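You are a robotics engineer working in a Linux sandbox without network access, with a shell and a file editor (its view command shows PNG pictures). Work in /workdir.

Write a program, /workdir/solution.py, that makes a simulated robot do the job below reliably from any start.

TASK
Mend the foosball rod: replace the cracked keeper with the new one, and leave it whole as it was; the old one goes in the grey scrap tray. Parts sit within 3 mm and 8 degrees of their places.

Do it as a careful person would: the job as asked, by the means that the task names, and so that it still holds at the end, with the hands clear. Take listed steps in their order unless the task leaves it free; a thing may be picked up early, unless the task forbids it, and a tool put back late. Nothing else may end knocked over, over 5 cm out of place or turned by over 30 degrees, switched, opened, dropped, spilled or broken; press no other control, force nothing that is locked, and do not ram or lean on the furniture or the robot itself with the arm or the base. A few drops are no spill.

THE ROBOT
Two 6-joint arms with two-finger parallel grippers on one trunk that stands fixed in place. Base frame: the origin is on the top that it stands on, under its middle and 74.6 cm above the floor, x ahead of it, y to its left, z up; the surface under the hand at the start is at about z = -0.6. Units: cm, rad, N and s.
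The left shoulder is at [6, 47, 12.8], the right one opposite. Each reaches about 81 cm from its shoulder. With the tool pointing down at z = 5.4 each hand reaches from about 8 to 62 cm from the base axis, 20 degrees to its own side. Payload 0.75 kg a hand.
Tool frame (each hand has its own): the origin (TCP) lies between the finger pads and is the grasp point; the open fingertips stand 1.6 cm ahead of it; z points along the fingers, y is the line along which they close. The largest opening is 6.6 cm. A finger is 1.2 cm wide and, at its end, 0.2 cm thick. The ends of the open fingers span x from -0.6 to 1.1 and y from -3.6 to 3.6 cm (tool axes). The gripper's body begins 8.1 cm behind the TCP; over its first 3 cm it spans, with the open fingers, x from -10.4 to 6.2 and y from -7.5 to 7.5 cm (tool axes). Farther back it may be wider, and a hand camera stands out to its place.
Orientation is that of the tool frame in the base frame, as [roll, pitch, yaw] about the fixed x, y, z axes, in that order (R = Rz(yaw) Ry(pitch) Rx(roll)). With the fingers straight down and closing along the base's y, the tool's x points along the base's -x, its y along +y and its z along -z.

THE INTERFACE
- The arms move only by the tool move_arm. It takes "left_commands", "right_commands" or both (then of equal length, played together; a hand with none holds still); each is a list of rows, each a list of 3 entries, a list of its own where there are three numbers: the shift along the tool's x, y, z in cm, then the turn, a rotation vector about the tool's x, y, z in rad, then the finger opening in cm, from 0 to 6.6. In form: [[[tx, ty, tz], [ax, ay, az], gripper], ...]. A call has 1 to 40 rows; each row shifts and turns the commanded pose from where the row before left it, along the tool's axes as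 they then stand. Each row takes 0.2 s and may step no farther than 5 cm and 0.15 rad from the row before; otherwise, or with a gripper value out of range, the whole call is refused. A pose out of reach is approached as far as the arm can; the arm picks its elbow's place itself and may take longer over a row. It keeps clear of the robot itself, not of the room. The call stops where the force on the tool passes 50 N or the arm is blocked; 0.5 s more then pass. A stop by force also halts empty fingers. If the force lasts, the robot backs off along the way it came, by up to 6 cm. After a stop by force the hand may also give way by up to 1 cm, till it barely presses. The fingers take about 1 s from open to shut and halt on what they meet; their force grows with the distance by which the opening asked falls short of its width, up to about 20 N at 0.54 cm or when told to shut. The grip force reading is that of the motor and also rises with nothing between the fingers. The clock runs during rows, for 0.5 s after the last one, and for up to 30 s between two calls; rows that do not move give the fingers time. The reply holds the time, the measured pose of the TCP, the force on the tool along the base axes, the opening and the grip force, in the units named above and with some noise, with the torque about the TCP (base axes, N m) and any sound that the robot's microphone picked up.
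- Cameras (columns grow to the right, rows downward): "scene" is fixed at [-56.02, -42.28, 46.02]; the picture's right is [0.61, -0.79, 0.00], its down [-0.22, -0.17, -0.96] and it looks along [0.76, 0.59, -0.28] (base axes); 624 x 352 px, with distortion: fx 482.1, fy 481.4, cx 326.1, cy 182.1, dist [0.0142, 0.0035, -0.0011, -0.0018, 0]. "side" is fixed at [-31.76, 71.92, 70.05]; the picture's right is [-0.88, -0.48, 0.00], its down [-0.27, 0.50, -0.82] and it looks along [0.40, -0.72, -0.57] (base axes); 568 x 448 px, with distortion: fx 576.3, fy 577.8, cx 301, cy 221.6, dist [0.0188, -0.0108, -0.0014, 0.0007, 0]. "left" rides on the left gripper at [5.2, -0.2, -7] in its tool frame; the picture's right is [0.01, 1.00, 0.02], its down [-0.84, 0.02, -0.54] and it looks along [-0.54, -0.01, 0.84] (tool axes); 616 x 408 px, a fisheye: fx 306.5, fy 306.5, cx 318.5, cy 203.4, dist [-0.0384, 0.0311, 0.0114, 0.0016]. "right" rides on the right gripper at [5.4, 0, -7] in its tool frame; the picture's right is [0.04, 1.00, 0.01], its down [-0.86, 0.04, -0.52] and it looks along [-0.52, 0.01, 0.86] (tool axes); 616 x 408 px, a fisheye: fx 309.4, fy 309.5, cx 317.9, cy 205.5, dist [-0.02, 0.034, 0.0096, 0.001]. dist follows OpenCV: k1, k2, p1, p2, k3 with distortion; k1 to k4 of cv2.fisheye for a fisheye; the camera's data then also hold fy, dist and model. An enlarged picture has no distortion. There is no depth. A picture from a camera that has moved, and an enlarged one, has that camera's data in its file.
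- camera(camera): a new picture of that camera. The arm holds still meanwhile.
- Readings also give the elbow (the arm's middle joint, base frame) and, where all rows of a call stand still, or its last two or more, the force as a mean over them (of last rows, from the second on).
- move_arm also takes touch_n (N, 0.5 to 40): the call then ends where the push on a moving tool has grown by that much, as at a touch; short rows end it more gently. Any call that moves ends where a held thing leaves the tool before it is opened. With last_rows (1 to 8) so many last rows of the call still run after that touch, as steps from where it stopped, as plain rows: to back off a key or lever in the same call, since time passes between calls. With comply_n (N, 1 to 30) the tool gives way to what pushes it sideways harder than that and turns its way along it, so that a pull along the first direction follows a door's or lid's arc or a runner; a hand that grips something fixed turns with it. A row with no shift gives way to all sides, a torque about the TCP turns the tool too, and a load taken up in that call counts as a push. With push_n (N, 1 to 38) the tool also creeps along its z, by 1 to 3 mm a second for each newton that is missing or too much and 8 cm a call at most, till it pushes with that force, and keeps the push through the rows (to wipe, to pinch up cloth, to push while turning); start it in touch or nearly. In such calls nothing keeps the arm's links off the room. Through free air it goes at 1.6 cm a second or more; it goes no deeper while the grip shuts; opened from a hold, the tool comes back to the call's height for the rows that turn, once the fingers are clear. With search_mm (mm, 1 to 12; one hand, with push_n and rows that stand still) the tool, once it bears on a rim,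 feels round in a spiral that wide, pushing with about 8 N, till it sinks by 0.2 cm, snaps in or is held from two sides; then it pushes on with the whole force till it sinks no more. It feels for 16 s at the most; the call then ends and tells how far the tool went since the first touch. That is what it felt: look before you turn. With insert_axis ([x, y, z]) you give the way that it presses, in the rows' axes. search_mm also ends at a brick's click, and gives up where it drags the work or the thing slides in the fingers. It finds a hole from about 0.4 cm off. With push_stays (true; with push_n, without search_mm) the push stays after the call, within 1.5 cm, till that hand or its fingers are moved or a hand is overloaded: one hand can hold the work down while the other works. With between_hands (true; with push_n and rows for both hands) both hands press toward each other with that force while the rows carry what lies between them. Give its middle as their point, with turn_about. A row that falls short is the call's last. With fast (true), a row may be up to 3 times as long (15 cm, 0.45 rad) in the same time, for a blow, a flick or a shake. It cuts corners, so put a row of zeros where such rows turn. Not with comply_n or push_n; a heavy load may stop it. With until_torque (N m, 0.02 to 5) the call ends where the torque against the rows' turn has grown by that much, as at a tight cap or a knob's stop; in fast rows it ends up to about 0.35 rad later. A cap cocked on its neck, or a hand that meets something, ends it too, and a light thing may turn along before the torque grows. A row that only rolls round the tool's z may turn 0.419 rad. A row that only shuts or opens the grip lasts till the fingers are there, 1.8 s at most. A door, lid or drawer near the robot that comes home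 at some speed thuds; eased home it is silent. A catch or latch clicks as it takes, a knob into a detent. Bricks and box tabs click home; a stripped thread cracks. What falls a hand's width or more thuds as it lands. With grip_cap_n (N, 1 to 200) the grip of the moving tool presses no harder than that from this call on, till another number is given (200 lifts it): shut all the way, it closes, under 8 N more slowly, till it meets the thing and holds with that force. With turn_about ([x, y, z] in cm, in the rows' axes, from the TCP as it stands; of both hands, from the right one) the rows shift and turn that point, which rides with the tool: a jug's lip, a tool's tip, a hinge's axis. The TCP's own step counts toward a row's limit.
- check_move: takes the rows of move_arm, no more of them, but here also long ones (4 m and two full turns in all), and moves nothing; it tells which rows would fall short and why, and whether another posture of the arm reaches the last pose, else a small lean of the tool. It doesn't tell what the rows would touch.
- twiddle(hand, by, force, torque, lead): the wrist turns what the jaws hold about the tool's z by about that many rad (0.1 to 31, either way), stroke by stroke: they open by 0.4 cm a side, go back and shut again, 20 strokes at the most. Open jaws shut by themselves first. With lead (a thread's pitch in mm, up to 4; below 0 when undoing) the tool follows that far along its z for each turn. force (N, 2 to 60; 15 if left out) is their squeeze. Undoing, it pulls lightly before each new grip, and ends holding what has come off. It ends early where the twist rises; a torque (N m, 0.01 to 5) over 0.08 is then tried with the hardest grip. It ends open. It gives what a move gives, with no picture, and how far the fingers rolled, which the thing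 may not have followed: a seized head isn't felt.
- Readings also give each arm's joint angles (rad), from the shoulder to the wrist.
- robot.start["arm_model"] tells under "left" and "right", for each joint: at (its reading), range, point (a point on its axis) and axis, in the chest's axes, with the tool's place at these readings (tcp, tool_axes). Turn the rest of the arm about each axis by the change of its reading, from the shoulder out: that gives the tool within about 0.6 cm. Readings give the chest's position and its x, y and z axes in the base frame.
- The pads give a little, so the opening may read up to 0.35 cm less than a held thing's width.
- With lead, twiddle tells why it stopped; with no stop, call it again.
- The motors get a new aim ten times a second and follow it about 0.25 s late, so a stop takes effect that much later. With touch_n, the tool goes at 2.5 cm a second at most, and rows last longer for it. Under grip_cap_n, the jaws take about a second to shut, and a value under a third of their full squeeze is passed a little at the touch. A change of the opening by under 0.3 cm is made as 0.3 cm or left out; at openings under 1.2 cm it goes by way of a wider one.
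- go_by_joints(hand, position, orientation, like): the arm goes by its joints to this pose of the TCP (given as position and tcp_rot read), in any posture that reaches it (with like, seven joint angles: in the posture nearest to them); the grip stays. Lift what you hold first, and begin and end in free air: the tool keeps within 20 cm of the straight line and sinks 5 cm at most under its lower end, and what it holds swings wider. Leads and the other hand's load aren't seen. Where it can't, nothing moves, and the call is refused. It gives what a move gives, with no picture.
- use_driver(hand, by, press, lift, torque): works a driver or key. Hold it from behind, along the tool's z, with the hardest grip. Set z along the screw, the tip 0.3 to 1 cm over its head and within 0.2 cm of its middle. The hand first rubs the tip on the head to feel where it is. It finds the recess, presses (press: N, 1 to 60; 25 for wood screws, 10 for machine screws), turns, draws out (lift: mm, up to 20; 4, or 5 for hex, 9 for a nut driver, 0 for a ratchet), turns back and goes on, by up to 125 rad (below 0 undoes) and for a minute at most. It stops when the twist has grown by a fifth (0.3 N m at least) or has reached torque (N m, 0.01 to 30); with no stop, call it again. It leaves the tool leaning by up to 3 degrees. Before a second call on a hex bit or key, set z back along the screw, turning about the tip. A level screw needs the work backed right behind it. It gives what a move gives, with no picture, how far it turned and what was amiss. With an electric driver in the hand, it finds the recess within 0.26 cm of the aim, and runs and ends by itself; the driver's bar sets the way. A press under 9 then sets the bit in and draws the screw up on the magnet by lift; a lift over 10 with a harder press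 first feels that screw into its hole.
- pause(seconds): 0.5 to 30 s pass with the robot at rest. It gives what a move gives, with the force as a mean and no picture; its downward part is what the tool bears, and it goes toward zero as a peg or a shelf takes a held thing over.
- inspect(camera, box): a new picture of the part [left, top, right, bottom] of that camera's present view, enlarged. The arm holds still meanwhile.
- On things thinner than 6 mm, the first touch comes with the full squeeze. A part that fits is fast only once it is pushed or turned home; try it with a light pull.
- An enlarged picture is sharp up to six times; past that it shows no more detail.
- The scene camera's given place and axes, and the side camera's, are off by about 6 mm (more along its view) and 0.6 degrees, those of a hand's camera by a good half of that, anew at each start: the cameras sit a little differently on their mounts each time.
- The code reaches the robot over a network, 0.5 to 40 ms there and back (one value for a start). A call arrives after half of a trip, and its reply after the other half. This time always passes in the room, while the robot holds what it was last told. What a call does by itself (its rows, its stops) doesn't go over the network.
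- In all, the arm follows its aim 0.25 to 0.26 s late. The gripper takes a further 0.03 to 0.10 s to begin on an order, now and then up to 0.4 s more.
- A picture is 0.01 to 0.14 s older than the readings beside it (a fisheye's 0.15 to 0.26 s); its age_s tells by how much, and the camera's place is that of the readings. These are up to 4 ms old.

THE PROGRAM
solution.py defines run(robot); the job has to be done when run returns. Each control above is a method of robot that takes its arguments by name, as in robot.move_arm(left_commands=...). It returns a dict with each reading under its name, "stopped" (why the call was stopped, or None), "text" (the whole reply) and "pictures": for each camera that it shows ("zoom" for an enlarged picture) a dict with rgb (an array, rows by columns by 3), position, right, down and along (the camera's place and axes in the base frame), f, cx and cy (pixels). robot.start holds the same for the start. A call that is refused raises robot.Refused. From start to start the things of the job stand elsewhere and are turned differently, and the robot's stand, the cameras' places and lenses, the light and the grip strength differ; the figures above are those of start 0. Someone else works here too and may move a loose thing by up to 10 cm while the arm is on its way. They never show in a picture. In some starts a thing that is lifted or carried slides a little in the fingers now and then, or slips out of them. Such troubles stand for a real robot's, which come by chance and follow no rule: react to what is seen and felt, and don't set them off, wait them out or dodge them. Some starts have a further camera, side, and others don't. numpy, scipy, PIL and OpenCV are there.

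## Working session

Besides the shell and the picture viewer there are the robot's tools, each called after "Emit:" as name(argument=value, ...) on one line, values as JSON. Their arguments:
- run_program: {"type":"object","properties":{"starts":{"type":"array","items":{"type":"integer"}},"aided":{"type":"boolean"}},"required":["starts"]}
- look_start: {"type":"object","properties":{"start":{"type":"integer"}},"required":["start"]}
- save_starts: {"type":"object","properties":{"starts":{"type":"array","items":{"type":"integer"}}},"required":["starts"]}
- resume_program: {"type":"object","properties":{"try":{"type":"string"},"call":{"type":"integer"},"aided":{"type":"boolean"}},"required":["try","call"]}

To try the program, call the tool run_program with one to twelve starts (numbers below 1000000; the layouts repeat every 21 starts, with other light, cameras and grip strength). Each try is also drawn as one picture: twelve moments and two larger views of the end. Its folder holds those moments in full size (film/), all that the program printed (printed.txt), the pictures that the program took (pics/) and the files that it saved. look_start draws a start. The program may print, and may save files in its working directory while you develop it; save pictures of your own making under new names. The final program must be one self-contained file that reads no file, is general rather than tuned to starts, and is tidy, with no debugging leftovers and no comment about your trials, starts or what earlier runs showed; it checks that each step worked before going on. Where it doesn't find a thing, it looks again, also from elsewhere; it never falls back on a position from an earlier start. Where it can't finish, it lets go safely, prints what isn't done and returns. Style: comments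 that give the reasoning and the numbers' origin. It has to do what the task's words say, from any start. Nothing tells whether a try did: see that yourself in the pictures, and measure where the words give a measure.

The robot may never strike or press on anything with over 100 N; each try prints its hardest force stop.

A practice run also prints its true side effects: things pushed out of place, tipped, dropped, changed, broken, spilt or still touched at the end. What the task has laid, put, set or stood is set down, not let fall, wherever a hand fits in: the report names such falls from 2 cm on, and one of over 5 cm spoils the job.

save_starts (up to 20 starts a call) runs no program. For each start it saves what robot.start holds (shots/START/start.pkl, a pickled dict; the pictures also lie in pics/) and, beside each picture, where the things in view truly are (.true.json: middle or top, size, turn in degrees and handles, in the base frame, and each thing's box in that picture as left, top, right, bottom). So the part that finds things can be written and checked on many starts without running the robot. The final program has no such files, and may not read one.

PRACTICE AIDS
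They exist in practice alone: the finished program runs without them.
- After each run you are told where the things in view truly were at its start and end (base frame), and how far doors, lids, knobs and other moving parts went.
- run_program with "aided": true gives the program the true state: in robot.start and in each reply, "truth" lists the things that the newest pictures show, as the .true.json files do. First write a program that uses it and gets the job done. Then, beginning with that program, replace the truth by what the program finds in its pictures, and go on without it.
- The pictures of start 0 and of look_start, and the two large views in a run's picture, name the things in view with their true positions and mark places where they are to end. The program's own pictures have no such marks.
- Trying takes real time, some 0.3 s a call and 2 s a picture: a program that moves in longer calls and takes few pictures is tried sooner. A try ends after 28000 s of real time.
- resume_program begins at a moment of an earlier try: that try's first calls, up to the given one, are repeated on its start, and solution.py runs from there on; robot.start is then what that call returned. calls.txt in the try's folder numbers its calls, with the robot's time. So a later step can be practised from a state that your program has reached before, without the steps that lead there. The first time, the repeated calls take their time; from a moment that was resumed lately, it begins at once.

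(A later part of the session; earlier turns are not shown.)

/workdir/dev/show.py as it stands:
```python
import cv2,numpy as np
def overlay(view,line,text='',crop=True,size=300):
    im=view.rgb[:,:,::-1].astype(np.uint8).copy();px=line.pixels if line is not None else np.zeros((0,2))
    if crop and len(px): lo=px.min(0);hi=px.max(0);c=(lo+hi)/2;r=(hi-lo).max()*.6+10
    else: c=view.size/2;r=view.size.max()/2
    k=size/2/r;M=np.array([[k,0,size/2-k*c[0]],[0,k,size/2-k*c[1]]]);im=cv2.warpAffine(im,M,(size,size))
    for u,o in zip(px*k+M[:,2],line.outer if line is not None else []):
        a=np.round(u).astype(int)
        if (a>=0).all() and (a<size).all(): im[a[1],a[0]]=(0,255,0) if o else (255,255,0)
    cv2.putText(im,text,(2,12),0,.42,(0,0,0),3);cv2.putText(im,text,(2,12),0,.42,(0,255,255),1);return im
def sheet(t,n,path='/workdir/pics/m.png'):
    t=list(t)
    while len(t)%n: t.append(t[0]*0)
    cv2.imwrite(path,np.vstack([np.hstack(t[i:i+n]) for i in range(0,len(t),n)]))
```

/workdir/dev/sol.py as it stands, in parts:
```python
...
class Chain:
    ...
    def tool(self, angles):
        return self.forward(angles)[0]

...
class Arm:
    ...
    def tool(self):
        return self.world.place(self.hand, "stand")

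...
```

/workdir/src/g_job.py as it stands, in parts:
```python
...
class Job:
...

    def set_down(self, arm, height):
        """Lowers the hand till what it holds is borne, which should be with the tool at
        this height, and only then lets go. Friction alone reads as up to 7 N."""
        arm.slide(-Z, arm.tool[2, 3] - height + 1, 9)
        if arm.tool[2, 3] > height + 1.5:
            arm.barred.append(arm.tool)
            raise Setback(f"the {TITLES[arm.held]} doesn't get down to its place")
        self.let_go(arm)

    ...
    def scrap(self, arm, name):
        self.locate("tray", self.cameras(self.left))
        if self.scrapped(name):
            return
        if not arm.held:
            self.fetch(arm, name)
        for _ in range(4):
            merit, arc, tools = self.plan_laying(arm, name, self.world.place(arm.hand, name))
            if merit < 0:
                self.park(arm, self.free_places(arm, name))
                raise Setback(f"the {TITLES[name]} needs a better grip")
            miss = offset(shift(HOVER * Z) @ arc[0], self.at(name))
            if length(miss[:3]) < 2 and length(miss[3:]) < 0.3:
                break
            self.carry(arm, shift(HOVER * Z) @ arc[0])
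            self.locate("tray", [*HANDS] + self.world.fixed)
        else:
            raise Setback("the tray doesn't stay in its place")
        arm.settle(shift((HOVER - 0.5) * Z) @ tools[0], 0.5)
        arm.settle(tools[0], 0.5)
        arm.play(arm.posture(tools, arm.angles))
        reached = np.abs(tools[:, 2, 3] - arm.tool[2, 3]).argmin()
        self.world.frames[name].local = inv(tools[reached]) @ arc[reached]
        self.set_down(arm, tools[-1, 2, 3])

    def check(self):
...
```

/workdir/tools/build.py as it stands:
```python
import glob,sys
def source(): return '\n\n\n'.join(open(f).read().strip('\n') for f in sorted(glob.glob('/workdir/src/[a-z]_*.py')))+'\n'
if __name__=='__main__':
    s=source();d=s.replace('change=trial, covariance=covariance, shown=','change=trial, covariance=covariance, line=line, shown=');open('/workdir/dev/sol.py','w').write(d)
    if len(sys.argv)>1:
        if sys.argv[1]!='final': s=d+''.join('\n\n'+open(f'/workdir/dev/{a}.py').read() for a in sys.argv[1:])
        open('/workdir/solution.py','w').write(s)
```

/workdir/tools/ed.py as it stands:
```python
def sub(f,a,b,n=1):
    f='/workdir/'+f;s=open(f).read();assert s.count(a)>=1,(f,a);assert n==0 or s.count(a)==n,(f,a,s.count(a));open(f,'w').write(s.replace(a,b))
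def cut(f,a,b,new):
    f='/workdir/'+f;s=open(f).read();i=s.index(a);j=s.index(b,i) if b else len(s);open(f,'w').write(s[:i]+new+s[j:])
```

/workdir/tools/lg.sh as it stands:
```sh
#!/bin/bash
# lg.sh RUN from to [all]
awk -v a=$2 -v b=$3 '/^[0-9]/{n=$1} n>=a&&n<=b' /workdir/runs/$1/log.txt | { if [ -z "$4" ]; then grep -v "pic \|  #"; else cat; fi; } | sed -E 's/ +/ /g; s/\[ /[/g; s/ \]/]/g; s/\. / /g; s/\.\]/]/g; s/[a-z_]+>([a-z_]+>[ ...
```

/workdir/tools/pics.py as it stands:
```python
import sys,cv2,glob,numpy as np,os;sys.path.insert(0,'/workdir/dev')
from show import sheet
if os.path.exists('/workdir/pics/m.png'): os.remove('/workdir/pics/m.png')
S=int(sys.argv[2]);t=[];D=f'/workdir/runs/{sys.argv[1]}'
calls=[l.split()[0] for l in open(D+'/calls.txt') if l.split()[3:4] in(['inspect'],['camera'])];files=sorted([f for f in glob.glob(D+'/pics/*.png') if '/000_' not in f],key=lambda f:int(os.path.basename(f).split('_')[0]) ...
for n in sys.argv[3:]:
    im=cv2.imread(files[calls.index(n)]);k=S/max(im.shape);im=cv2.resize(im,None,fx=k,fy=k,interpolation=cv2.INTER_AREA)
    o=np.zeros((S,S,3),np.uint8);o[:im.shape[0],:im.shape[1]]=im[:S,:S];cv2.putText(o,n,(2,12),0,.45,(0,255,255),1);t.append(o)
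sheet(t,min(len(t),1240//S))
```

Emit:
run_program(starts=[324,325,326,327,328,329,330,331,332,333,334,335])

```text
start 324: the program ran to its end; ended at 443 s after 370 calls; force stops 0; side effects: none; picture: runs/035_start324/film.png
truly, at the start (base frame, cm): new keeper middle [9.5, -0.3, 5.6], turned -7.0 degrees; yellow lock pin middle [17.5, -1.8, 9.1], turned -98.0 degrees; black end bumper middle [16.7, -14.4, 9.1], turned 82.0 degrees; cracked keeper middle [18.4, -2.0, 6.9], turned -98.0 degrees; grey scrap tray top [3.4, 17.1, -0.5], turned -99.0 degrees; leaflet middle [41.7, -9.2, 12.3], turned -80.0 degrees; figure holder middle [5.8, -14.4, 0.8], turned -70.0 degrees; grey scrap tray middle [3.4, 17.1, 0.9], turned -99.0 degrees
truly, at the end (base frame, cm): new keeper middle [18.4, -1.9, 6.9], turned 82.0 degrees; yellow lock pin middle [17.5, -1.8, 9.1], turned -99.0 degrees; black end bumper middle [16.7, -14.4, 9.1], turned -8.0 degrees; cracked keeper middle [3.0, 16.5, 1.3], turned 72.0 degrees; grey scrap tray top [3.5, 17.7, -0.5], turned -99.0 degrees; figure holder middle [5.8, -14.4, 0.8], turned -70.0 degrees; grey scrap tray middle [3.5, 17.7, 0.9], turned -99.0 degrees; leaflet middle [41.7, -9.2, 12.3], turned -80.0 degrees
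The rod is mended.

start 325: the program ran to its end; ended at 488 s after 403 calls; force stops 0; side effects: none; picture: runs/035_start325/film.png
truly, at the start (base frame, cm): new keeper middle [11.7, -24.4, 5.6], turned -17.0 degrees; yellow lock pin middle [12.0, -5.3, 9.1], turned -97.0 degrees; black end bumper middle [11.3, -17.9, 9.1], turned 83.0 degrees; cracked keeper middle [12.9, -5.5, 7.0], turned -97.0 degrees; grey scrap tray top [2.0, 14.8, -0.5], turned -101.0 degrees; leaflet middle [30.9, -2.9, 12.3], turned -104.0 degrees
truly, at the end (base frame, cm): new keeper middle [12.9, -5.4, 7.0], turned -97.0 degrees; yellow lock pin middle [12.0, -5.3, 9.1], turned -98.0 degrees; black end bumper middle [11.3, -17.9, 9.1], turned 173.0 degrees; cracked keeper middle [0.9, 13.1, 1.3], turned -124.0 degrees; grey scrap tray top [2.0, 14.7, -0.5], turned -100.0 degrees; leaflet middle [30.9, -2.9, 12.3], turned -104.0 degrees; figure holder middle [-6.5, -14.6, 0.8], turned -50.0 degrees; grey scrap tray middle [2.0, 14.7, 0.8], turned -100.0 degrees
The rod is mended.

start 326: the program ran to its end; ended at 461 s after 391 calls; force stops 0; side effects: none; picture: runs/035_start326/film.png
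truly, at the start (base frame, cm): 
truly, at the end (base frame, cm): 
Setback: the bumper doesn't show where it was.
The rod is mended.

start 327: the program ran to its end; ended at 487 s after 399 calls; force stops 0; side effects: none; picture: runs/035_start327/film.png
truly, at the start (base frame, cm): new keeper middle [11.9, -20.7, 5.7], turned -77.0 degrees; yellow lock pin middle [8.4, -2.2, 9.2], turned -104.0 degrees; black end bumper middle [6.2, -14.6, 9.2], turned 76.0 degrees; cracked keeper middle [9.4, -2.4, 7.1], turned -104.0 degrees; grey scrap tray top [0.2, 17.8, -0.4], turned -97.0 degrees; leaflet middle [36.4, -11.6, 12.5], turned -111.0 degrees; figure holder middle [-0.3, -12.1, 0.9], turned 64.0 degrees; grey scrap tray middle [0.2, 17.8, 1.1], turned -97.0 degrees
truly, at the end (base frame, cm): new keeper middle [9.3, -2.4, 7.1], turned -104.0 degrees; yellow lock pin middle [8.4, -2.2, 9.2], turned -104.0 degrees; black end bumper middle [6.2, -14.6, 9.2], turned 165.0 degrees; cracked keeper middle [-1.3, 16.5, 1.4], turned -86.0 degrees; grey scrap tray top [0.2, 17.9, -0.4], turned -97.0 degrees; leaflet middle [36.4, -11.6, 12.5], turned -111.0 degrees; figure holder middle [-0.3, -12.1, 0.9], turned 64.0 degrees; grey scrap tray middle [0.2, 17.9, 1.1], turned -97.0 degrees
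Setback: the lock pin isn't home.
The rod is mended.

start 328: the program ran to its end; ended at 464 s after 374 calls; force stops 0; side effects: none; picture: runs/035_start328/film.png
truly, at the start (base frame, cm): new keeper middle [22.0, -4.3, 6.0], turned -19.0 degrees; yellow lock pin middle [11.8, -1.3, 9.4], turned -99.0 degrees; black end bumper middle [10.9, -13.9, 9.4], turned 81.0 degrees; cracked keeper middle [12.8, -1.5, 7.3], turned -99.0 degrees; grey scrap tray top [0.1, 18.4, -0.1], turned -95.0 degrees; leaflet middle [40.6, -11.0, 12.7], turned -103.0 degrees; grey scrap tray middle [0.1, 18.4, 1.3], turned -95.0 degrees
truly, at the end (base frame, cm): new keeper middle [12.8, -1.4, 7.3], turned -99.0 degrees; yellow lock pin middle [11.8, -1.3, 9.4], turned -100.0 degrees; black end bumper middle [10.9, -13.9, 9.4], turned -9.0 degrees; cracked keeper middle [1.0, 17.7, 1.7], turned 109.0 degrees; grey scrap tray top [0.2, 18.3, -0.1], turned -95.0 degrees; leaflet middle [40.6, -11.0, 12.7], turned -103.0 degrees; figure holder middle [-4.8, -11.8, 1.1], turned -101.0 degrees; grey scrap tray middle [0.2, 18.3, 1.3], turned -95.0 degrees
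The rod is mended.

start 329: the program ran to its end; ended at 458 s after 380 calls; force stops 0; side effects: none; picture: runs/035_start329/film.png
truly, at the start (base frame, cm): new keeper middle [22.5, -13.7, 6.3], turned -59.0 degrees; yellow lock pin middle [16.5, -1.5, 9.8], turned -94.0 degrees; black end bumper middle [16.7, -14.1, 9.8], turned 86.0 degrees; cracked keeper middle [17.5, -1.6, 7.7], turned -94.0 degrees; grey scrap tray top [2.4, 18.6, 0.2], turned -105.0 degrees; leaflet middle [43.6, 4.6, 13.1], turned -85.0 degrees; figure holder middle [7.3, -11.4, 1.5], turned -104.0 degrees; grey scrap tray middle [2.4, 18.6, 1.6], turned -105.0 degrees
truly, at the end (base frame, cm): new keeper middle [17.5, -1.5, 7.7], turned -94.0 degrees; yellow lock pin middle [16.5, -1.5, 9.8], turned -94.0 degrees; black end bumper middle [16.7, -14.1, 9.8], turned 176.0 degrees; cracked keeper middle [1.9, 17.6, 2.0], turned 69.0 degrees; grey scrap tray top [2.4, 18.6, 0.2], turned -105.0 degrees; figure holder middle [7.3, -11.4, 1.5], turned -104.0 degrees; grey scrap tray middle [2.4, 18.6, 1.6], turned -105.0 degrees; leaflet middle [43.6, 4.6, 13.1], turned -85.0 degrees
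The rod is mended.

start 330: the program ran to its end; ended at 527 s after 432 calls; force stops 0; side effects: none; picture: runs/035_start330/film.png
truly, at the start (base frame, cm): new keeper middle [26.6, -12.2, 5.8], turned 6.0 degrees; yellow lock pin middle [18.0, -1.4, 9.3], turned -94.0 degrees; black end bumper middle [18.1, -14.1, 9.3], turned 86.0 degrees; cracked keeper middle [19.0, -1.5, 7.2], turned -94.0 degrees; grey scrap tray top [4.9, 17.3, -0.4], turned -93.0 degrees; leaflet middle [50.1, 7.6, 12.5], turned -88.0 degrees; figure holder middle [6.1, -18.2, 1.0], turned -109.0 degrees; grey scrap tray middle [4.9, 17.3, 0.9], turned -93.0 degrees
truly, at the end (base frame, cm): new keeper middle [19.0, -1.5, 7.2], turned 87.0 degrees; yellow lock pin middle [18.0, -1.5, 9.3], turned -93.0 degrees; black end bumper middle [18.1, -14.1, 9.3], turned -4.0 degrees; cracked keeper middle [4.6, 17.2, 1.4], turned 82.0 degrees; grey scrap tray top [4.9, 17.3, -0.4], turned -93.0 degrees; figure holder middle [6.1, -18.2, 1.0], turned -109.0 degrees; grey scrap tray middle [4.9, 17.3, 0.9], turned -93.0 degrees; leaflet middle [50.1, 7.6, 12.5], turned -88.0 degrees
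Setback: the cracked keeper doesn't get down to its place.
Setback: the cracked keeper doesn't get down to its place.
The rod is mended.

start 331: the program ran to its end; ended at 461 s after 380 calls; force stops 0; side effects: none; picture: runs/035_start331/film.png
truly, at the start (base frame, cm): new keeper middle [5.1, -22.0, 6.4], turned 22.0 degrees; yellow lock pin middle [12.3, -3.2, 9.8], turned -97.0 degrees; black end bumper middle [11.7, -15.8, 9.8], turned 83.0 degrees; cracked keeper middle [13.3, -3.3, 7.7], turned -97.0 degrees; grey scrap tray top [1.1, 16.7, 0.3], turned -95.0 degrees; leaflet middle [39.0, -8.3, 13.1], turned -98.0 degrees; grey scrap tray middle [1.1, 16.7, 1.7], turned -95.0 degrees; figure holder middle [-1.9, -15.1, 1.5], turned -139.0 degrees
truly, at the end (base frame, cm): new keeper middle [13.3, -3.3, 7.7], turned 83.0 degrees; yellow lock pin middle [12.3, -3.2, 9.8], turned -97.0 degrees; black end bumper middle [11.7, -15.8, 9.8], turned 173.0 degrees; cracked keeper middle [1.2, 15.7, 2.1], turned -84.0 degrees; grey scrap tray top [1.1, 16.7, 0.3], turned -95.0 degrees; figure holder middle [-1.9, -15.1, 1.5], turned -139.0 degrees; leaflet middle [39.0, -8.3, 13.1], turned -98.0 degrees; grey scrap tray middle [1.1, 16.7, 1.7], turned -95.0 degrees
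The rod is mended.

start 332: the program ran to its end; ended at 475 s after 376 calls; force stops 0; side effects: none; picture: runs/035_start332/film.png
truly, at the start (base frame, cm): new keeper middle [20.3, 0.2, 5.7], turned 94.0 degrees; yellow lock pin middle [9.8, -0.6, 9.1], turned -100.0 degrees; black end bumper middle [8.6, -13.1, 9.1], turned 80.0 degrees; cracked keeper middle [10.8, -0.8, 7.0], turned -100.0 degrees; grey scrap tray top [-0.4, 20.0, -0.5], turned -105.0 degrees; leaflet middle [38.3, 1.4, 12.4], turned -97.0 degrees; figure holder middle [-4.5, -13.1, 0.8], turned -49.0 degrees
truly, at the end (base frame, cm): new keeper middle [10.7, -0.8, 7.0], turned 81.0 degrees; yellow lock pin middle [9.9, -0.6, 9.2], turned -100.0 degrees; black end bumper middle [8.6, -13.1, 9.1], turned 170.0 degrees; cracked keeper middle [-0.9, 19.3, 1.3], turned 70.0 degrees; grey scrap tray top [-0.4, 20.0, -0.5], turned -105.0 degrees; figure holder middle [-4.5, -13.1, 0.8], turned -49.0 degrees; grey scrap tray middle [-0.4, 20.0, 0.9], turned -105.0 degrees; leaflet middle [38.3, 1.4, 12.4], turned -97.0 degrees
The rod is mended.

start 333: the program ran to its end; ended at 554 s after 420 calls; force stops 0; side effects: none; picture: runs/035_start333/film.png
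truly, at the start (base frame, cm): new keeper middle [26.8, -0.7, 6.1], turned 169.0 degrees; yellow lock pin middle [18.8, -0.4, 9.5], turned -89.0 degrees; black end bumper middle [20.0, -13.0, 9.5], turned 91.0 degrees; cracked keeper middle [19.7, -0.4, 7.4], turned -89.0 degrees; grey scrap tray top [3.7, 17.4, -0.1], turned -99.0 degrees; leaflet middle [45.6, 7.5, 12.8], turned -97.0 degrees; figure holder middle [5.1, -17.9, 1.2], turned -66.0 degrees; grey scrap tray middle [3.7, 17.4, 1.2], turned -99.0 degrees
truly, at the end (base frame, cm): new keeper middle [19.7, -0.4, 7.4], turned 91.0 degrees; yellow lock pin middle [18.8, -0.4, 9.5], turned -90.0 degrees; black end bumper middle [20.0, -13.0, 9.5], turned 1.0 degrees; cracked keeper middle [3.8, 17.0, 1.7], turned 93.0 degrees; grey scrap tray top [3.7, 17.4, -0.1], turned -99.0 degrees; figure holder middle [5.1, -17.9, 1.2], turned -66.0 degrees; grey scrap tray middle [3.7, 17.4, 1.2], turned -99.0 degrees; leaflet middle [45.6, 7.5, 12.8], turned -97.0 degrees
Setback: the new keeper isn't home.
The rod is mended.

start 334: the program ran to its end; ended at 466 s after 374 calls; force stops 0; side effects: none; picture: runs/035_start334/film.png
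truly, at the start (base frame, cm): new keeper middle [8.8, -20.1, 5.7], turned -81.0 degrees; yellow lock pin middle [15.6, -5.8, 9.2], turned -100.0 degrees; black end bumper middle [14.3, -18.3, 9.2], turned 80.0 degrees; cracked keeper middle [16.5, -5.9, 7.1], turned -100.0 degrees; grey scrap tray top [4.0, 14.8, -0.5], turned -98.0 degrees; leaflet middle [43.0, 1.8, 12.4], turned -80.0 degrees; grey scrap tray middle [4.0, 14.8, 0.8], turned -98.0 degrees
truly, at the end (base frame, cm): new keeper middle [16.5, -5.9, 7.1], turned -100.0 degrees; yellow lock pin middle [15.6, -5.8, 9.2], turned -100.0 degrees; black end bumper middle [14.3, -18.3, 9.2], turned -10.0 degrees; cracked keeper middle [4.5, 13.4, 1.3], turned -74.0 degrees; grey scrap tray top [4.0, 14.8, -0.5], turned -98.0 degrees; figure holder middle [-3.6, -17.5, 0.9], turned -127.0 degrees; grey scrap tray middle [4.0, 14.8, 0.8], turned -98.0 degrees; leaflet middle [43.0, 1.8, 12.4], turned -80.0 degrees
The rod is mended.

start 335: the program ran to its end; ended at 511 s after 402 calls; force stops 0; side effects: none; picture: runs/035_start335/film.png
truly, at the start (base frame, cm): 
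truly, at the end (base frame, cm): 
Setback: the new keeper isn't home.
The rod is mended.
```

```bash
cd /workdir && for r in 022 023 028 030 031 032 033 034 035; do echo $r $(ls -d runs/${r}_* | wc -l) down $(cat runs/${r}_*/printed.txt | grep -c "get down") keeper $(cat runs/${r}_*/printed.txt | grep -c "Setback: the new keeper isn't home"); done; n=$(grep -m1 '!!' runs/035_start330/log.txt | cut -d' ' -f2); W=130 tools/lg.sh 035_start330 $((n-10)) $((n+40)); for s in 333 335; do n=$(grep -m1 '!!' runs/035_start$s/log.txt | cut -d' ' -f2); W=110 tools/lg.sh 035_start$s $((n-11)) $((n)); done
```

```text
022 12 down 1 keeper 1
023 12 down 0 keeper 1
028 12 down 0 keeper 1
030 9 down 1 keeper 0
031 6 down 0 keeper 0
032 12 down 2 keeper 0
033 4 down 1 keeper 1
034 5 down 1 keeper 0
035 12 down 2 keeper 2
171 t218 r carry>travel 31 p [-16.35 -15.1 -0.82] F [-2 0 2] g 2.73 33.7
 => check_hold old [-16.42 -15.19 -1.36 -0.43 65.17 1.85] hand [0.15 0.01 0.55] x [-0.76 0.01 -0.64]
 => stayed tray [-18.03 -15.27 -10 -1.44 -0.66 1.74]
179 t222 r scrap>settle 9 p [-16.56 -15.1 -3.39] F [-2 -1 2] g 2.73 33.1
180 t226 r step>scrap 17 p [-15.8 -15.12 -5.66] F [-1 0 10] g 2.75 33.3
181 t228 r set_down>slide>relax 7 p [-15.73 -15.15 -5.71] F [-3 0 6] g 2.75 32.9
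!! 181 Setback: the cracked keeper doesn't get down to its place.
182 t230 r recover>relax 7 p [-15.72 -15.15 -5.72] F [-4 0 7] g 2.75 33.1
 => stayed tray [-18.02 -15.17 -10 -1.39 -0.8 1.6]
 => check_hold old [-15.77 -15.16 -6.22 -1.11 75.4 0.95] hand [0.21 0.01 0.55] x [-0.67 0.01 -0.74]
187 t234 r carry>travel 14 p [-15.37 -15.07 -3.07] F [-14 -1 -2] g 2.75 33.0
 => check_hold old [-15.52 -15.09 -3.5 -9.98 76.44 27.33] hand [0.21 0.02 0.56] x [-0.67 0 -0.74]
191 t236 r carry>travel 7 p [-15.79 -14.77 -1.06] F [-1 -0 -5] g 2.75 32.5
 => check_hold old [-15.95 -14.76 -1.5 -8.98 78.72 28.76] hand [0.21 0.02 0.55] x [-0.67 0 -0.74]
 => stayed tray [-18 -15.2 -9.99 -1.65 -0.85 1.24]
 => check_hold old [-15.95 -14.76 -1.46 -8.93 78.75 28.68] hand [0.22 0.02 0.54] x [-0.67 0 -0.74]
200 t240 r carry>travel 10 p [-16.69 -14.79 0.04] F [17 1 -3] g 2.75 32.8
 => check_hold old [-16.7 -14.75 -0.55 -7.5 65.9 11.83] hand [0.22 0.01 0.55] x [-0.67 0.01 -0.74]
 => stayed tray [-18.01 -15.24 -10 -1.69 -0.75 1.32]
208 t243 r scrap>settle 9 p [-16.44 -14.99 -4.04] F [4 0 1] g 2.75 33.0
209 t247 r step>scrap 17 p [-16.05 -14.64 -4.73] F [-11 -1 7] g 2.75 33.1
210 t249 r set_down>slide 5 p [-16.28 -14.72 -4.88] F [-10 -1 6] g 2.75 33.3
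211 t250 r set_down>slide 5 p [-16.36 -14.73 -4.89] F [13 1 3] g 2.75 33.1
212 t253 r set_down>slide 9 p [-16.61 -14.71 -5.22] F [-0 0 9] g 2.75 33.6
213 t255 r set_down>slide>relax 7 p [-16.66 -14.68 -5.29] F [1 0 -0] g 2.75 33.0
!! 213 Setback: the cracked keeper doesn't get down to its place.
214 t257 r recover>relax 7 p [-16.69 -14.75 -5.25] F [-3 -0 0] g 2.75 33.4
 => stayed tray [-18.01 -15.2 -10 -1.7 -0.89 1.76]
 => check_hold old [-16.58 -14.8 -5.72 -8.33 73.61 10.47] hand [0.26 0.01 0.54] x [-0.62 0 -0.79]
219 t261 r carry>travel 15 p [-15.87 -14.35 -1] F [-12 -0 -2] g 2.75 33.7
255 t338 r press>slide 5 p [3.75 0.04 0.6] F [10 -3 -1] g 2.76 24.7
256 t339 r press>slide 5 p [2.59 0.04 0.56] F [10 -3 -0] g 2.76 24.8
257 t341 r press>slide 5 p [1.61 0.05 0.59] F [10 -3 1] g 2.76 24.7
258 t342 r press>slide 5 p [1.25 0.02 0.6] F [19 -6 2] g 2.76 25.3
259 t344 r press>slide 5 p [1.24 0.03 0.62] F [28 -7 3] g 2.76 24.7
260 t346 r press>slide>relax 7 p [1.25 0.04 0.62] F [11 -4 -3] g 2.76 25.1
 => check_hold new [1.55 0.05 0.07 -0.38 -1.43 -0.22] hand [0.31 -0.02 0.56] x [-1 0 -0]
262 t348 r let_go>grip 5 p [1.26 0.03 0.63] F [5 -2 -2] g 4.27 0.1
263 t351 r put_on>let_go 14 p [0.83 0.14 7.35] F [1 0 -5] g 4.27 0.1
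 => let_go new [1.53 0.04 -0 -1.61 -0.13 -0.29]
!! 266 Setback: the new keeper isn't home.
246 t309 r press>slide 5 p [1.96 0.05 0.65] F [10 -2 -2] g 2.75 30.5
247 t311 r press>slide 5 p [1.96 0.06 0.68] F [27 -6 4] g 2.75 29.7
248 t313 r press>slide 9 p [1.96 0.05 0.67] F [18 -3 6] g 2.75 30.1
249 t316 r press>slide 9 p [1.95 0.05 0.67] F [21 -3 2] g 2.75 29.2
250 t318 r press>slide 9 p [1.95 0.05 0.66] F [30 -4 3] g 2.75 29.7
251 t320 r press>slide>relax 7 p [1.97 0.02 0.66] F [7 -2 -2] g 2.75 30.5
 => check_hold new [2.13 0.02 0.03 -0.34 -0.8 -0.07] hand [0.27 -0 0.58] x [0.98 -0 -0.18]
253 t322 r let_go>grip 5 p [1.95 -0 0.69] F [8 -2 -2] g 4.28 0.1
254 t325 r put_on>let_go 14 p [3.13 0.17 7.34] F [-1 -1 -5] g 4.28 0.0
 => let_go new [2.11 0.02 -0.01 -0.84 -0.11 -0.15]
!! 257 Setback: the new keeper isn't home.
```

```bash
cd /workdir && python3 - <<'E'
import sys;sys.path.insert(0,'tools')
from ed import sub,cut
sub('src/g_job.py','def set_down(self, arm, height):','def set_down(self, arm, height, limit=9):')
sub('src/g_job.py','arm.tool[2, 3] - height + 1, 9)','arm.tool[2, 3] - height + 1, limit)')
sub('src/g_job.py','''        self.set_down(arm, tools[-1, 2, 3])
''','''        self.set_down(arm, tools[-1, 2, 3], 15)  # a hard grip resists the swing with 6 N more
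''')
E
python3 tools/build.py hook
```

```text
(no output)
```

Emit:
run_program(starts=[330,320,319,222,324,333], aided=true)

```text
start 330: the program ran to its end; ended at 493 s after 384 calls; force stops 0; side effects: none; picture: runs/036_start330/film.png
truly, at the start (base frame, cm): new keeper middle [26.6, -12.2, 5.8], turned 6.0 degrees; yellow lock pin middle [18.0, -1.4, 9.3], turned -94.0 degrees; black end bumper middle [18.1, -14.1, 9.3], turned 86.0 degrees; cracked keeper middle [19.0, -1.5, 7.2], turned -94.0 degrees; grey scrap tray top [4.9, 17.3, -0.4], turned -93.0 degrees; leaflet middle [50.1, 7.6, 12.5], turned -88.0 degrees; figure holder middle [6.1, -18.2, 1.0], turned -109.0 degrees; grey scrap tray middle [4.9, 17.3, 0.9], turned -93.0 degrees
truly, at the end (base frame, cm): new keeper middle [18.9, -1.5, 7.2], turned 86.0 degrees; yellow lock pin middle [18.1, -1.5, 9.3], turned -93.0 degrees; black end bumper middle [18.1, -14.1, 9.3], turned 176.0 degrees; cracked keeper middle [5.0, 15.7, 1.4], turned 88.0 degrees; grey scrap tray top [5.2, 16.3, -0.4], turned -93.0 degrees; figure holder middle [6.1, -18.2, 1.0], turned -109.0 degrees; grey scrap tray middle [5.2, 16.3, 0.9], turned -93.0 degrees; leaflet middle [50.1, 7.6, 12.5], turned -88.0 degrees
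The rod is mended.

start 320: the program ran to its end; ended at 575 s after 491 calls; force stops 0; side effects: none; picture: runs/036_start320/film.png
truly, at the start (base frame, cm): new keeper middle [19.1, -16.0, 6.3], turned 85.0 degrees; yellow lock pin middle [11.1, -1.9, 9.8], turned -102.0 degrees; black end bumper middle [9.4, -14.4, 9.8], turned 78.0 degrees; cracked keeper middle [12.0, -2.1, 7.6], turned -102.0 degrees; grey scrap tray top [1.9, 18.6, 0.1], turned -121.0 degrees; leaflet middle [39.4, -4.8, 13.0], turned -115.0 degrees; grey scrap tray middle [1.9, 18.6, 1.5], turned -121.0 degrees
truly, at the end (base frame, cm): 
Setback: the cracked keeper doesn't show where it was.
Setback: the bumper doesn't show where it was.
The rod is mended.

start 319: the program ran to its end; ended at 528 s after 414 calls; force stops 0; side effects: none; picture: runs/036_start319/film.png
truly, at the start (base frame, cm): new keeper middle [23.7, -7.5, 5.9], turned -54.0 degrees; yellow lock pin middle [19.6, -1.0, 9.4], turned -94.0 degrees; black end bumper middle [19.7, -13.6, 9.4], turned 86.0 degrees; cracked keeper middle [20.6, -1.1, 7.3], turned -94.0 degrees; grey scrap tray top [9.0, 17.2, -0.2], turned -95.0 degrees; leaflet middle [41.2, 8.8, 12.6], turned -95.0 degrees; figure holder middle [13.2, -11.0, 1.1], turned -53.0 degrees; grey scrap tray middle [9.0, 17.2, 1.2], turned -95.0 degrees
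truly, at the end (base frame, cm): new keeper middle [20.6, -1.0, 7.3], turned -94.0 degrees; yellow lock pin middle [19.5, -1.0, 9.4], turned -94.0 degrees; black end bumper middle [19.7, -13.6, 9.4], turned 176.0 degrees; cracked keeper middle [8.9, 16.3, 1.6], turned 85.0 degrees; grey scrap tray top [9.0, 16.8, -0.2], turned -95.0 degrees; figure holder middle [13.2, -11.0, 1.1], turned -53.0 degrees; grey scrap tray middle [9.0, 16.8, 1.2], turned -95.0 degrees; leaflet middle [41.2, 8.8, 12.6], turned -95.0 degrees
The rod is mended.

start 222: the program ran to its end; ended at 589 s after 485 calls; force stops 0; side effects: none; picture: runs/036_start222/film.png
truly, at the start (base frame, cm): new keeper middle [11.9, -20.7, 5.7], turned -77.0 degrees; yellow lock pin middle [8.4, -2.2, 9.2], turned -104.0 degrees; black end bumper middle [6.2, -14.6, 9.2], turned 76.0 degrees; cracked keeper middle [9.4, -2.4, 7.1], turned -104.0 degrees; grey scrap tray top [0.2, 17.8, -0.4], turned -97.0 degrees; leaflet middle [36.4, -11.6, 12.5], turned -111.0 degrees; grey scrap tray middle [0.2, 17.8, 1.1], turned -97.0 degrees; figure holder middle [-0.3, -12.1, 0.9], turned 64.0 degrees
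truly, at the end (base frame, cm): new keeper middle [9.4, -2.4, 7.1], turned -104.0 degrees; yellow lock pin middle [8.5, -2.2, 9.2], turned -105.0 degrees; black end bumper middle [6.2, -14.6, 9.2], turned -14.0 degrees; cracked keeper middle [0.2, 18.7, 1.4], turned -96.0 degrees; grey scrap tray top [0.2, 17.8, -0.4], turned -97.0 degrees; leaflet middle [36.4, -11.6, 12.5], turned -111.0 degrees; figure holder middle [-0.3, -12.1, 0.9], turned 64.0 degrees; grey scrap tray middle [0.2, 17.8, 1.1], turned -97.0 degrees
Setback: the cracked keeper needs a better grip.
Setback: the cracked keeper had to be moved first.
The rod is mended.

start 324: the program ran to its end; ended at 442 s after 369 calls; force stops 0; side effects: none; picture: runs/036_start324/film.png
truly, at the start (base frame, cm): new keeper middle [9.5, -0.3, 5.6], turned -7.0 degrees; yellow lock pin middle [17.5, -1.8, 9.1], turned -98.0 degrees; black end bumper middle [16.7, -14.4, 9.1], turned 82.0 degrees; cracked keeper middle [18.4, -2.0, 6.9], turned -98.0 degrees; grey scrap tray top [3.4, 17.1, -0.5], turned -99.0 degrees; leaflet middle [41.7, -9.2, 12.3], turned -80.0 degrees; figure holder middle [5.8, -14.4, 0.8], turned -70.0 degrees; grey scrap tray middle [3.4, 17.1, 0.9], turned -99.0 degrees
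truly, at the end (base frame, cm): new keeper middle [18.4, -1.9, 6.9], turned 82.0 degrees; yellow lock pin middle [17.5, -1.8, 9.1], turned -99.0 degrees; black end bumper middle [16.7, -14.4, 9.1], turned -8.0 degrees; cracked keeper middle [2.8, 16.3, 1.3], turned 66.0 degrees; grey scrap tray top [3.4, 17.3, -0.5], turned -99.0 degrees; figure holder middle [5.8, -14.4, 0.8], turned -70.0 degrees; grey scrap tray middle [3.4, 17.3, 0.9], turned -99.0 degrees; leaflet middle [41.7, -9.2, 12.3], turned -80.0 degrees
The rod is mended.

start 333: the program ran to its end; ended at 547 s after 425 calls; force stops 0; side effects: none; picture: runs/036_start333/film.png
truly, at the start (base frame, cm): new keeper middle [26.8, -0.7, 6.1], turned 169.0 degrees; yellow lock pin middle [18.8, -0.4, 9.5], turned -89.0 degrees; black end bumper middle [20.0, -13.0, 9.5], turned 91.0 degrees; cracked keeper middle [19.7, -0.4, 7.4], turned -89.0 degrees; grey scrap tray top [3.7, 17.4, -0.1], turned -99.0 degrees; leaflet middle [45.6, 7.5, 12.8], turned -97.0 degrees; figure holder middle [5.1, -17.9, 1.2], turned -66.0 degrees; grey scrap tray middle [3.7, 17.4, 1.2], turned -99.0 degrees
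truly, at the end (base frame, cm): new keeper middle [19.7, -0.4, 7.4], turned 91.0 degrees; yellow lock pin middle [18.7, -0.4, 9.5], turned -90.0 degrees; black end bumper middle [20.0, -13.0, 9.5], turned 1.0 degrees; cracked keeper middle [3.8, 17.0, 1.7], turned 84.0 degrees; grey scrap tray top [3.7, 17.4, -0.1], turned -99.0 degrees; figure holder middle [5.1, -17.9, 1.2], turned -66.0 degrees; grey scrap tray middle [3.7, 17.4, 1.2], turned -99.0 degrees; leaflet middle [45.6, 7.5, 12.8], turned -97.0 degrees
Setback: the bumper doesn't show where it was.
The rod is mended.
```

```bash
cd /workdir && grep '!!' runs/036_start{320,222,333}/log.txt | cut -c1-90; n=$(grep -m1 '!!' runs/036_start320/log.txt | cut -d' ' -f2); W=120 tools/lg.sh 036_start320 $((n-12)) $((n+2)) all; W=120 tools/lg.sh 036_start320 $((n+3)) $((n+45)) | head -30
```

```text
runs/036_start320/log.txt:!! 227 Setback: the cracked keeper doesn't show where it was.
runs/036_start320/log.txt:!! 361 Setback: the bumper doesn't show where it was.
runs/036_start320/log.txt:!! 491 The rod is mended.
runs/036_start222/log.txt:!! 193 Setback: the cracked keeper needs a better grip.
runs/036_start222/log.txt:!! 419 Setback: the cracked keeper had to be moved first.
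runs/036_start222/log.txt:!! 485 The rod is mended.
runs/036_start333/log.txt:!! 347 Setback: the bumper doesn't show where it was.
runs/036_start333/log.txt:!! 425 The rod is mended.
215 t263 r fetch>take>settle 9 p [-10.62 -13.63 -1.88] F [11 3 0] g 3.84 0.1
216 pic right fetch>take>stayed
 #291 ri old98 c83 n 109 d [0.02 -0.01 0] [0 -0 0.1] s 0.3
 => stayed old [-14.49 -15.03 -6.35 6.44 76.04 -8.43]
217 t265 r fetch>take>settle 9 p [-11.53 -15.26 -4.87] F [10 3 1] g 3.84 0.1
218 t267 r fetch>take>settle 6 p [-11.45 -15.39 -4.89] F [-13 -3 0] g 3.81 0.2
219 t269 r fetch>take>settle 6 p [-11.24 -15.19 -4.9] F [5 1 3] g 3.81 0.1
220 pic right fetch>take>stayed
 #292 ri old39 c50 n 119 d [-0.1 -0.28 0.36] [0.9 -0.1 0.2] s 0.3
 => stayed old [-14.49 -15.03 -6.35 6.44 76.04 -8.43]
221 t272 r fetch>take 12 p [-9.55 -12.21 0.61] F [-11 -2 -1] g 3.84 0.1
222 pic right fetch>take>find>find
 #293 ri stand91 c10 n 18 d [-0.02 0.01 0] [0 0 0] s 0.06
223 pic right fetch>take>find>find
 #294 ri old89 c82 n 136 d [-0.44 0.38 0.12] [-2.7 -1.4 0] s 1.0
 #295 ri old47 c60 n 143 d [0.06 0.32 -0.11] [-0.5 0.5 -0.1] s 1.0
 #296 ri old39 c62 n 130 d [-0.06 0.12 -0.11] [-2.6 5.1 -0] s 1.0
 #297 ri old34 c64 n 138 d [-0.02 0.26 -0.32] [0.2 6.5 -0.1] s 1.0
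 #298 ri old37 c63 n 137 d [0.02 0.01 -0.16] [2.9 4.4 0.1] s 1.0
 #299 ri old32 c70 n 130 d [-0.22 0.41 -0.65] [-0.9 -0.1 0.3] s 1.0
224 pic right fetch>take>find>find
 #300 ri old91 c81 n 137 d [-0.42 1.06 3.08] [-2.6 -1.4 -0] s 1.0
 #301 ri old45 c59 n 152 d [0.44 0.86 2.81] [-0.4 0.5 -0.1] s 1.0
 #302 ri old36 c68 n 141 d [0.6 0.26 2.68] [-2 3.3 0.3] s 1.0
 #303 ri old37 c65 n 149 d [0.44 0.17 2.53] [1.3 4.1 0.1] s 1.0
 #304 ri old36 c63 n 142 d [0.42 -0.47 2.42] [0.4 0.9 -0] s 1.0
 #305 ri old32 c69 n 126 d [-0.31 -0.13 1.68] [-1.4 0.3 0.1] s 1.0
225 pic right fetch>take>find>find
 #306 ri old24 c31 n 97 d [0.01 -0.18 0.11] [-4.1 0 -0.1] s 1.0
226 pic right fetch>take>find>find
 #307 ri old24 c48 n 103 d [0.06 0.06 -0.03] [1.6 0.1 -0.3] s 1.0
227 pic right fetch>take>find>find
 #308 ri old14 c31 n 122 d [-0.1 1.05 0.73] [34.6 0.2 -0.2] s 1.0
 => find old [-14.6 -14.76 -7.8 7.22 88.43 -7.45]
!! 227 Setback: the cracked keeper doesn't show where it was.
228 t277 r recover>relax 7 p [-9.56 -12.16 0.58] F [-12 -2 1] g 3.84 0.1
229 t280 r recover 12 p [-8.28 -9.48 5.88] F [-0 -1 -5] g 3.84 0.0
230 t285 r retire>travel 26 p [22.5 9.65 14.45] F [-6 1 3] g 3.84 0.1
 => stayed new [12.11 9.79 -1.37 -0.14 -0.07 6.7]
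 => stayed bumper [10.79 -1.29 -8.36 0.15 -0.05 0.17]
237 t288 r fetch>take>grip 5 p [22.54 9.68 14.54] F [-6 2 3] g 4.44 0.1
238 t291 r fetch>take>travel 12 p [13.48 9.99 6.05] F [1 0 2] g 4.44 0.1
 => stayed new [12.11 9.78 -1.37 -0.1 -0.05 6.63]
 => stayed new [12.12 9.77 -1.36 -0.08 -0.04 6.69]
243 t294 r fetch>take>settle 9 p [12.59 9.75 2.78] F [-0 1 4] g 4.44 0.0
 => stayed new [12.12 9.76 -1.36 -0.11 -0.1 6.57]
245 t297 r fetch>take>settle 9 p [11.93 9.81 -0.76] F [-1 0 4] g 4.44 0.1
 => stayed new [12.1 9.75 -1.35 -0.1 -0.05 6.63]
247 t299 r fetch>take>grip 5 p [11.92 9.77 -0.8] F [-1 1 5] g 2.73 33.2
 => check_hold new [12.09 9.82 -1.34 -0.6 -0.04 6.45] hand [0.3 -0.01 0.51] x [0.98 0 -0.17]
249 t301 r fetch>lift 9 p [11.93 9.81 1.86] F [-1 1 -6] g 2.73 33.1
 => check_hold new [12.09 9.84 1.32 -0.58 -0.41 6.52] hand [0.3 -0.01 0.51] x [0.98 0 -0.17]
251 t306 r thread>carry>travel 23 p [15.79 -0.08 3.72] F [-7 -1 1] g 2.73 33.4
 => check_hold new [16.01 -0.06 3.16 0.39 0.22 0.02] hand [0.3 -0.01 0.51] x [0.98 0 -0.17]
255 t309 r thread>line_up 9 p [15.57 -0 0.69] F [-0 -1 3] g 2.73 33.4
 => check_hold new [15.78 0.05 0.12 0.08 0.24 0.01] hand [0.3 -0.01 0.51] x [0.98 0 -0.17]
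257 t311 r thread>line_up 6 p [15.36 -0.07 0.5] F [6 1 -2] g 2.73 33.3
 => check_hold new [15.59 -0.04 -0.04 -0.05 -0.14 0.06] hand [0.3 -0.01 0.51] x [0.98 0 -0.17]
259 t313 r thread>line_up 6 p [15.11 0.02 0.55] F [6 0 -2] g 2.73 32.9
 => check_hold new [15.36 0.03 -0.01 -0.06 -0.12 0.09] hand [0.3 -0.01 0.51] x [0.98 0 -0.17]
261 t315 r thread>line_up 6 p [14.83 -0 0.53] F [6 1 -1] g 2.73 32.4
 => check_hold new [15.05 0 -0.06 -0.17 0 -0.31] hand [0.3 -0.01 0.51] x [0.98 0 -0.17]
265 t317 r thread>line_up 6 p [14.5 0.01 0.56] F [6 1 -2] g 2.73 33.2
 => check_hold new [14.74 0.04 0.01 0.36 0.13 0.17] hand [0.3 -0.01 0.51] x [0.98 0 -0.17]
267 t318 r thread>line_up 6 p [14.14 0.02 0.6] F [5 -0 -1] g 2.73 33.1
 => check_hold new [14.4 0.04 0.04 -0.26 -0.25 0.03] hand [0.3 -0.01 0.51] x [0.98 0 -0.17]
269 t320 r thread>press>slide 5 p [13.86 0.02 0.58] F [7 0 0] g 2.73 32.4
```

```bash
cd /workdir && W=125 tools/lg.sh 036_start320 166 200; echo; for f in runs/0{22,23,28,30,31,33,34,35,36}_*/log.txt; do grep "=> let_go old" $f | tail -1 | sed -E 's/.*\[//; s/\]//' | awk -v f=$f '{if ($3>-7.4) print f,$0}'; done; W=250 tools/lg.sh 036_start320 186 200 all | grep pic | cut -c1-50
```

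```text
 => stayed tray [-17.93 -14.31 -10.22 0.9 -0.69 159.85]
 => check_hold old [15.38 0.26 3.5 0.1 0.91 0.9] hand [0.09 -0.02 0.61] x [-0.86 0.01 -0.5]
168 t204 r carry>travel 34 p [6.04 16.13 25.64] F [5 -0 -5] g 2.73 33.4
169 t211 r carry>travel 33 p [-16.37 -14.66 35.67] F [13 4 -10] g 2.73 32.7
170 t218 r carry>travel 33 p [-17.74 -11.51 2.17] F [-0 -0 1] g 2.73 32.9
 => check_hold old [-17.77 -11.79 1.59 -11.4 43.72 -26.94] hand [0.09 -0 0.62] x [-0.87 0.01 -0.5]
 => stayed tray [-17.91 -14.38 -10.2 0.5 -0.87 160.01]
178 t222 r scrap>settle 9 p [-17.78 -11.63 -0.46] F [-18 -3 1] g 2.73 33.4
179 t224 r scrap>settle 6 p [-17.45 -11.75 -0.98] F [-21 -4 1] g 2.73 33.1
180 t227 r step>scrap 17 p [-14.78 -15.06 -5.09] F [-0 -0 8] g 2.73 32.9
181 t229 r set_down>slide 5 p [-14.83 -15.07 -5.11] F [0 -1 10] g 2.73 33.7
182 t231 r set_down>slide 9 p [-14.77 -15.33 -5.69] F [-3 -1 20] g 2.73 33.1
183 t233 r set_down>slide>relax 7 p [-14.81 -15.29 -5.7] F [-4 -0 10] g 2.73 33.6
184 t235 r set_down>let_go>grip 5 p [-14.64 -15.23 -6.16] F [-4 -1 4] g 4.26 0.3
185 t238 r set_down>let_go 14 p [-12.27 -13.43 -1.05] F [-13 -4 -1] g 4.23 0.1
 => let_go old [-14.48 -15.05 -6.35 6.35 76.01 -8.47]
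 => stayed tray [-17.88 -14.3 -10.18 0.37 -0.73 159.94]
195 t246 r fetch>retire>travel 34 p [22.75 9.65 14.47] F [-6 1 3] g 4.23 0.1
 => stayed old [-14.5 -15.03 -6.36 6.28 76.04 -8.47]

runs/022_start134/log.txt -16.2  -15.99  -6.22 -15.47  90.95 -17.2 
runs/022_start162/log.txt -16.6  -16.06  -6.92   9.11  91.62  -9.04
runs/030_start16/log.txt -16.12 -15.56  -7.37   5.94  89.95  -9.16
runs/036_start320/log.txt -14.48 -15.05  -6.35   6.35  76.01  -8.47
runs/036_start324/log.txt -14.18 -19.02  -7.37   0.25  90.01 -29.57
186 pic right set_down>let_go
187 pic scene set_down>let_go
188 pic side set_down>let_go
189 pic right set_down>let_go
190 pic scene set_down>let_go
191 pic side set_down>let_go
192 pic left locate>stayed
193 pic scene locate>stayed
194 pic side locate>stayed
196 pic right fetch>locate>stayed
197 pic scene fetch>locate>stayed
198 pic side fetch>locate>stayed
199 pic right fetch>make_room>stayed
200 pic scene fetch>make_room>stayed
```

```bash
cd /workdir && python3 tools/pics.py 036_start320 410 171 172 173 197 198 223
```

```text
(no output)
```

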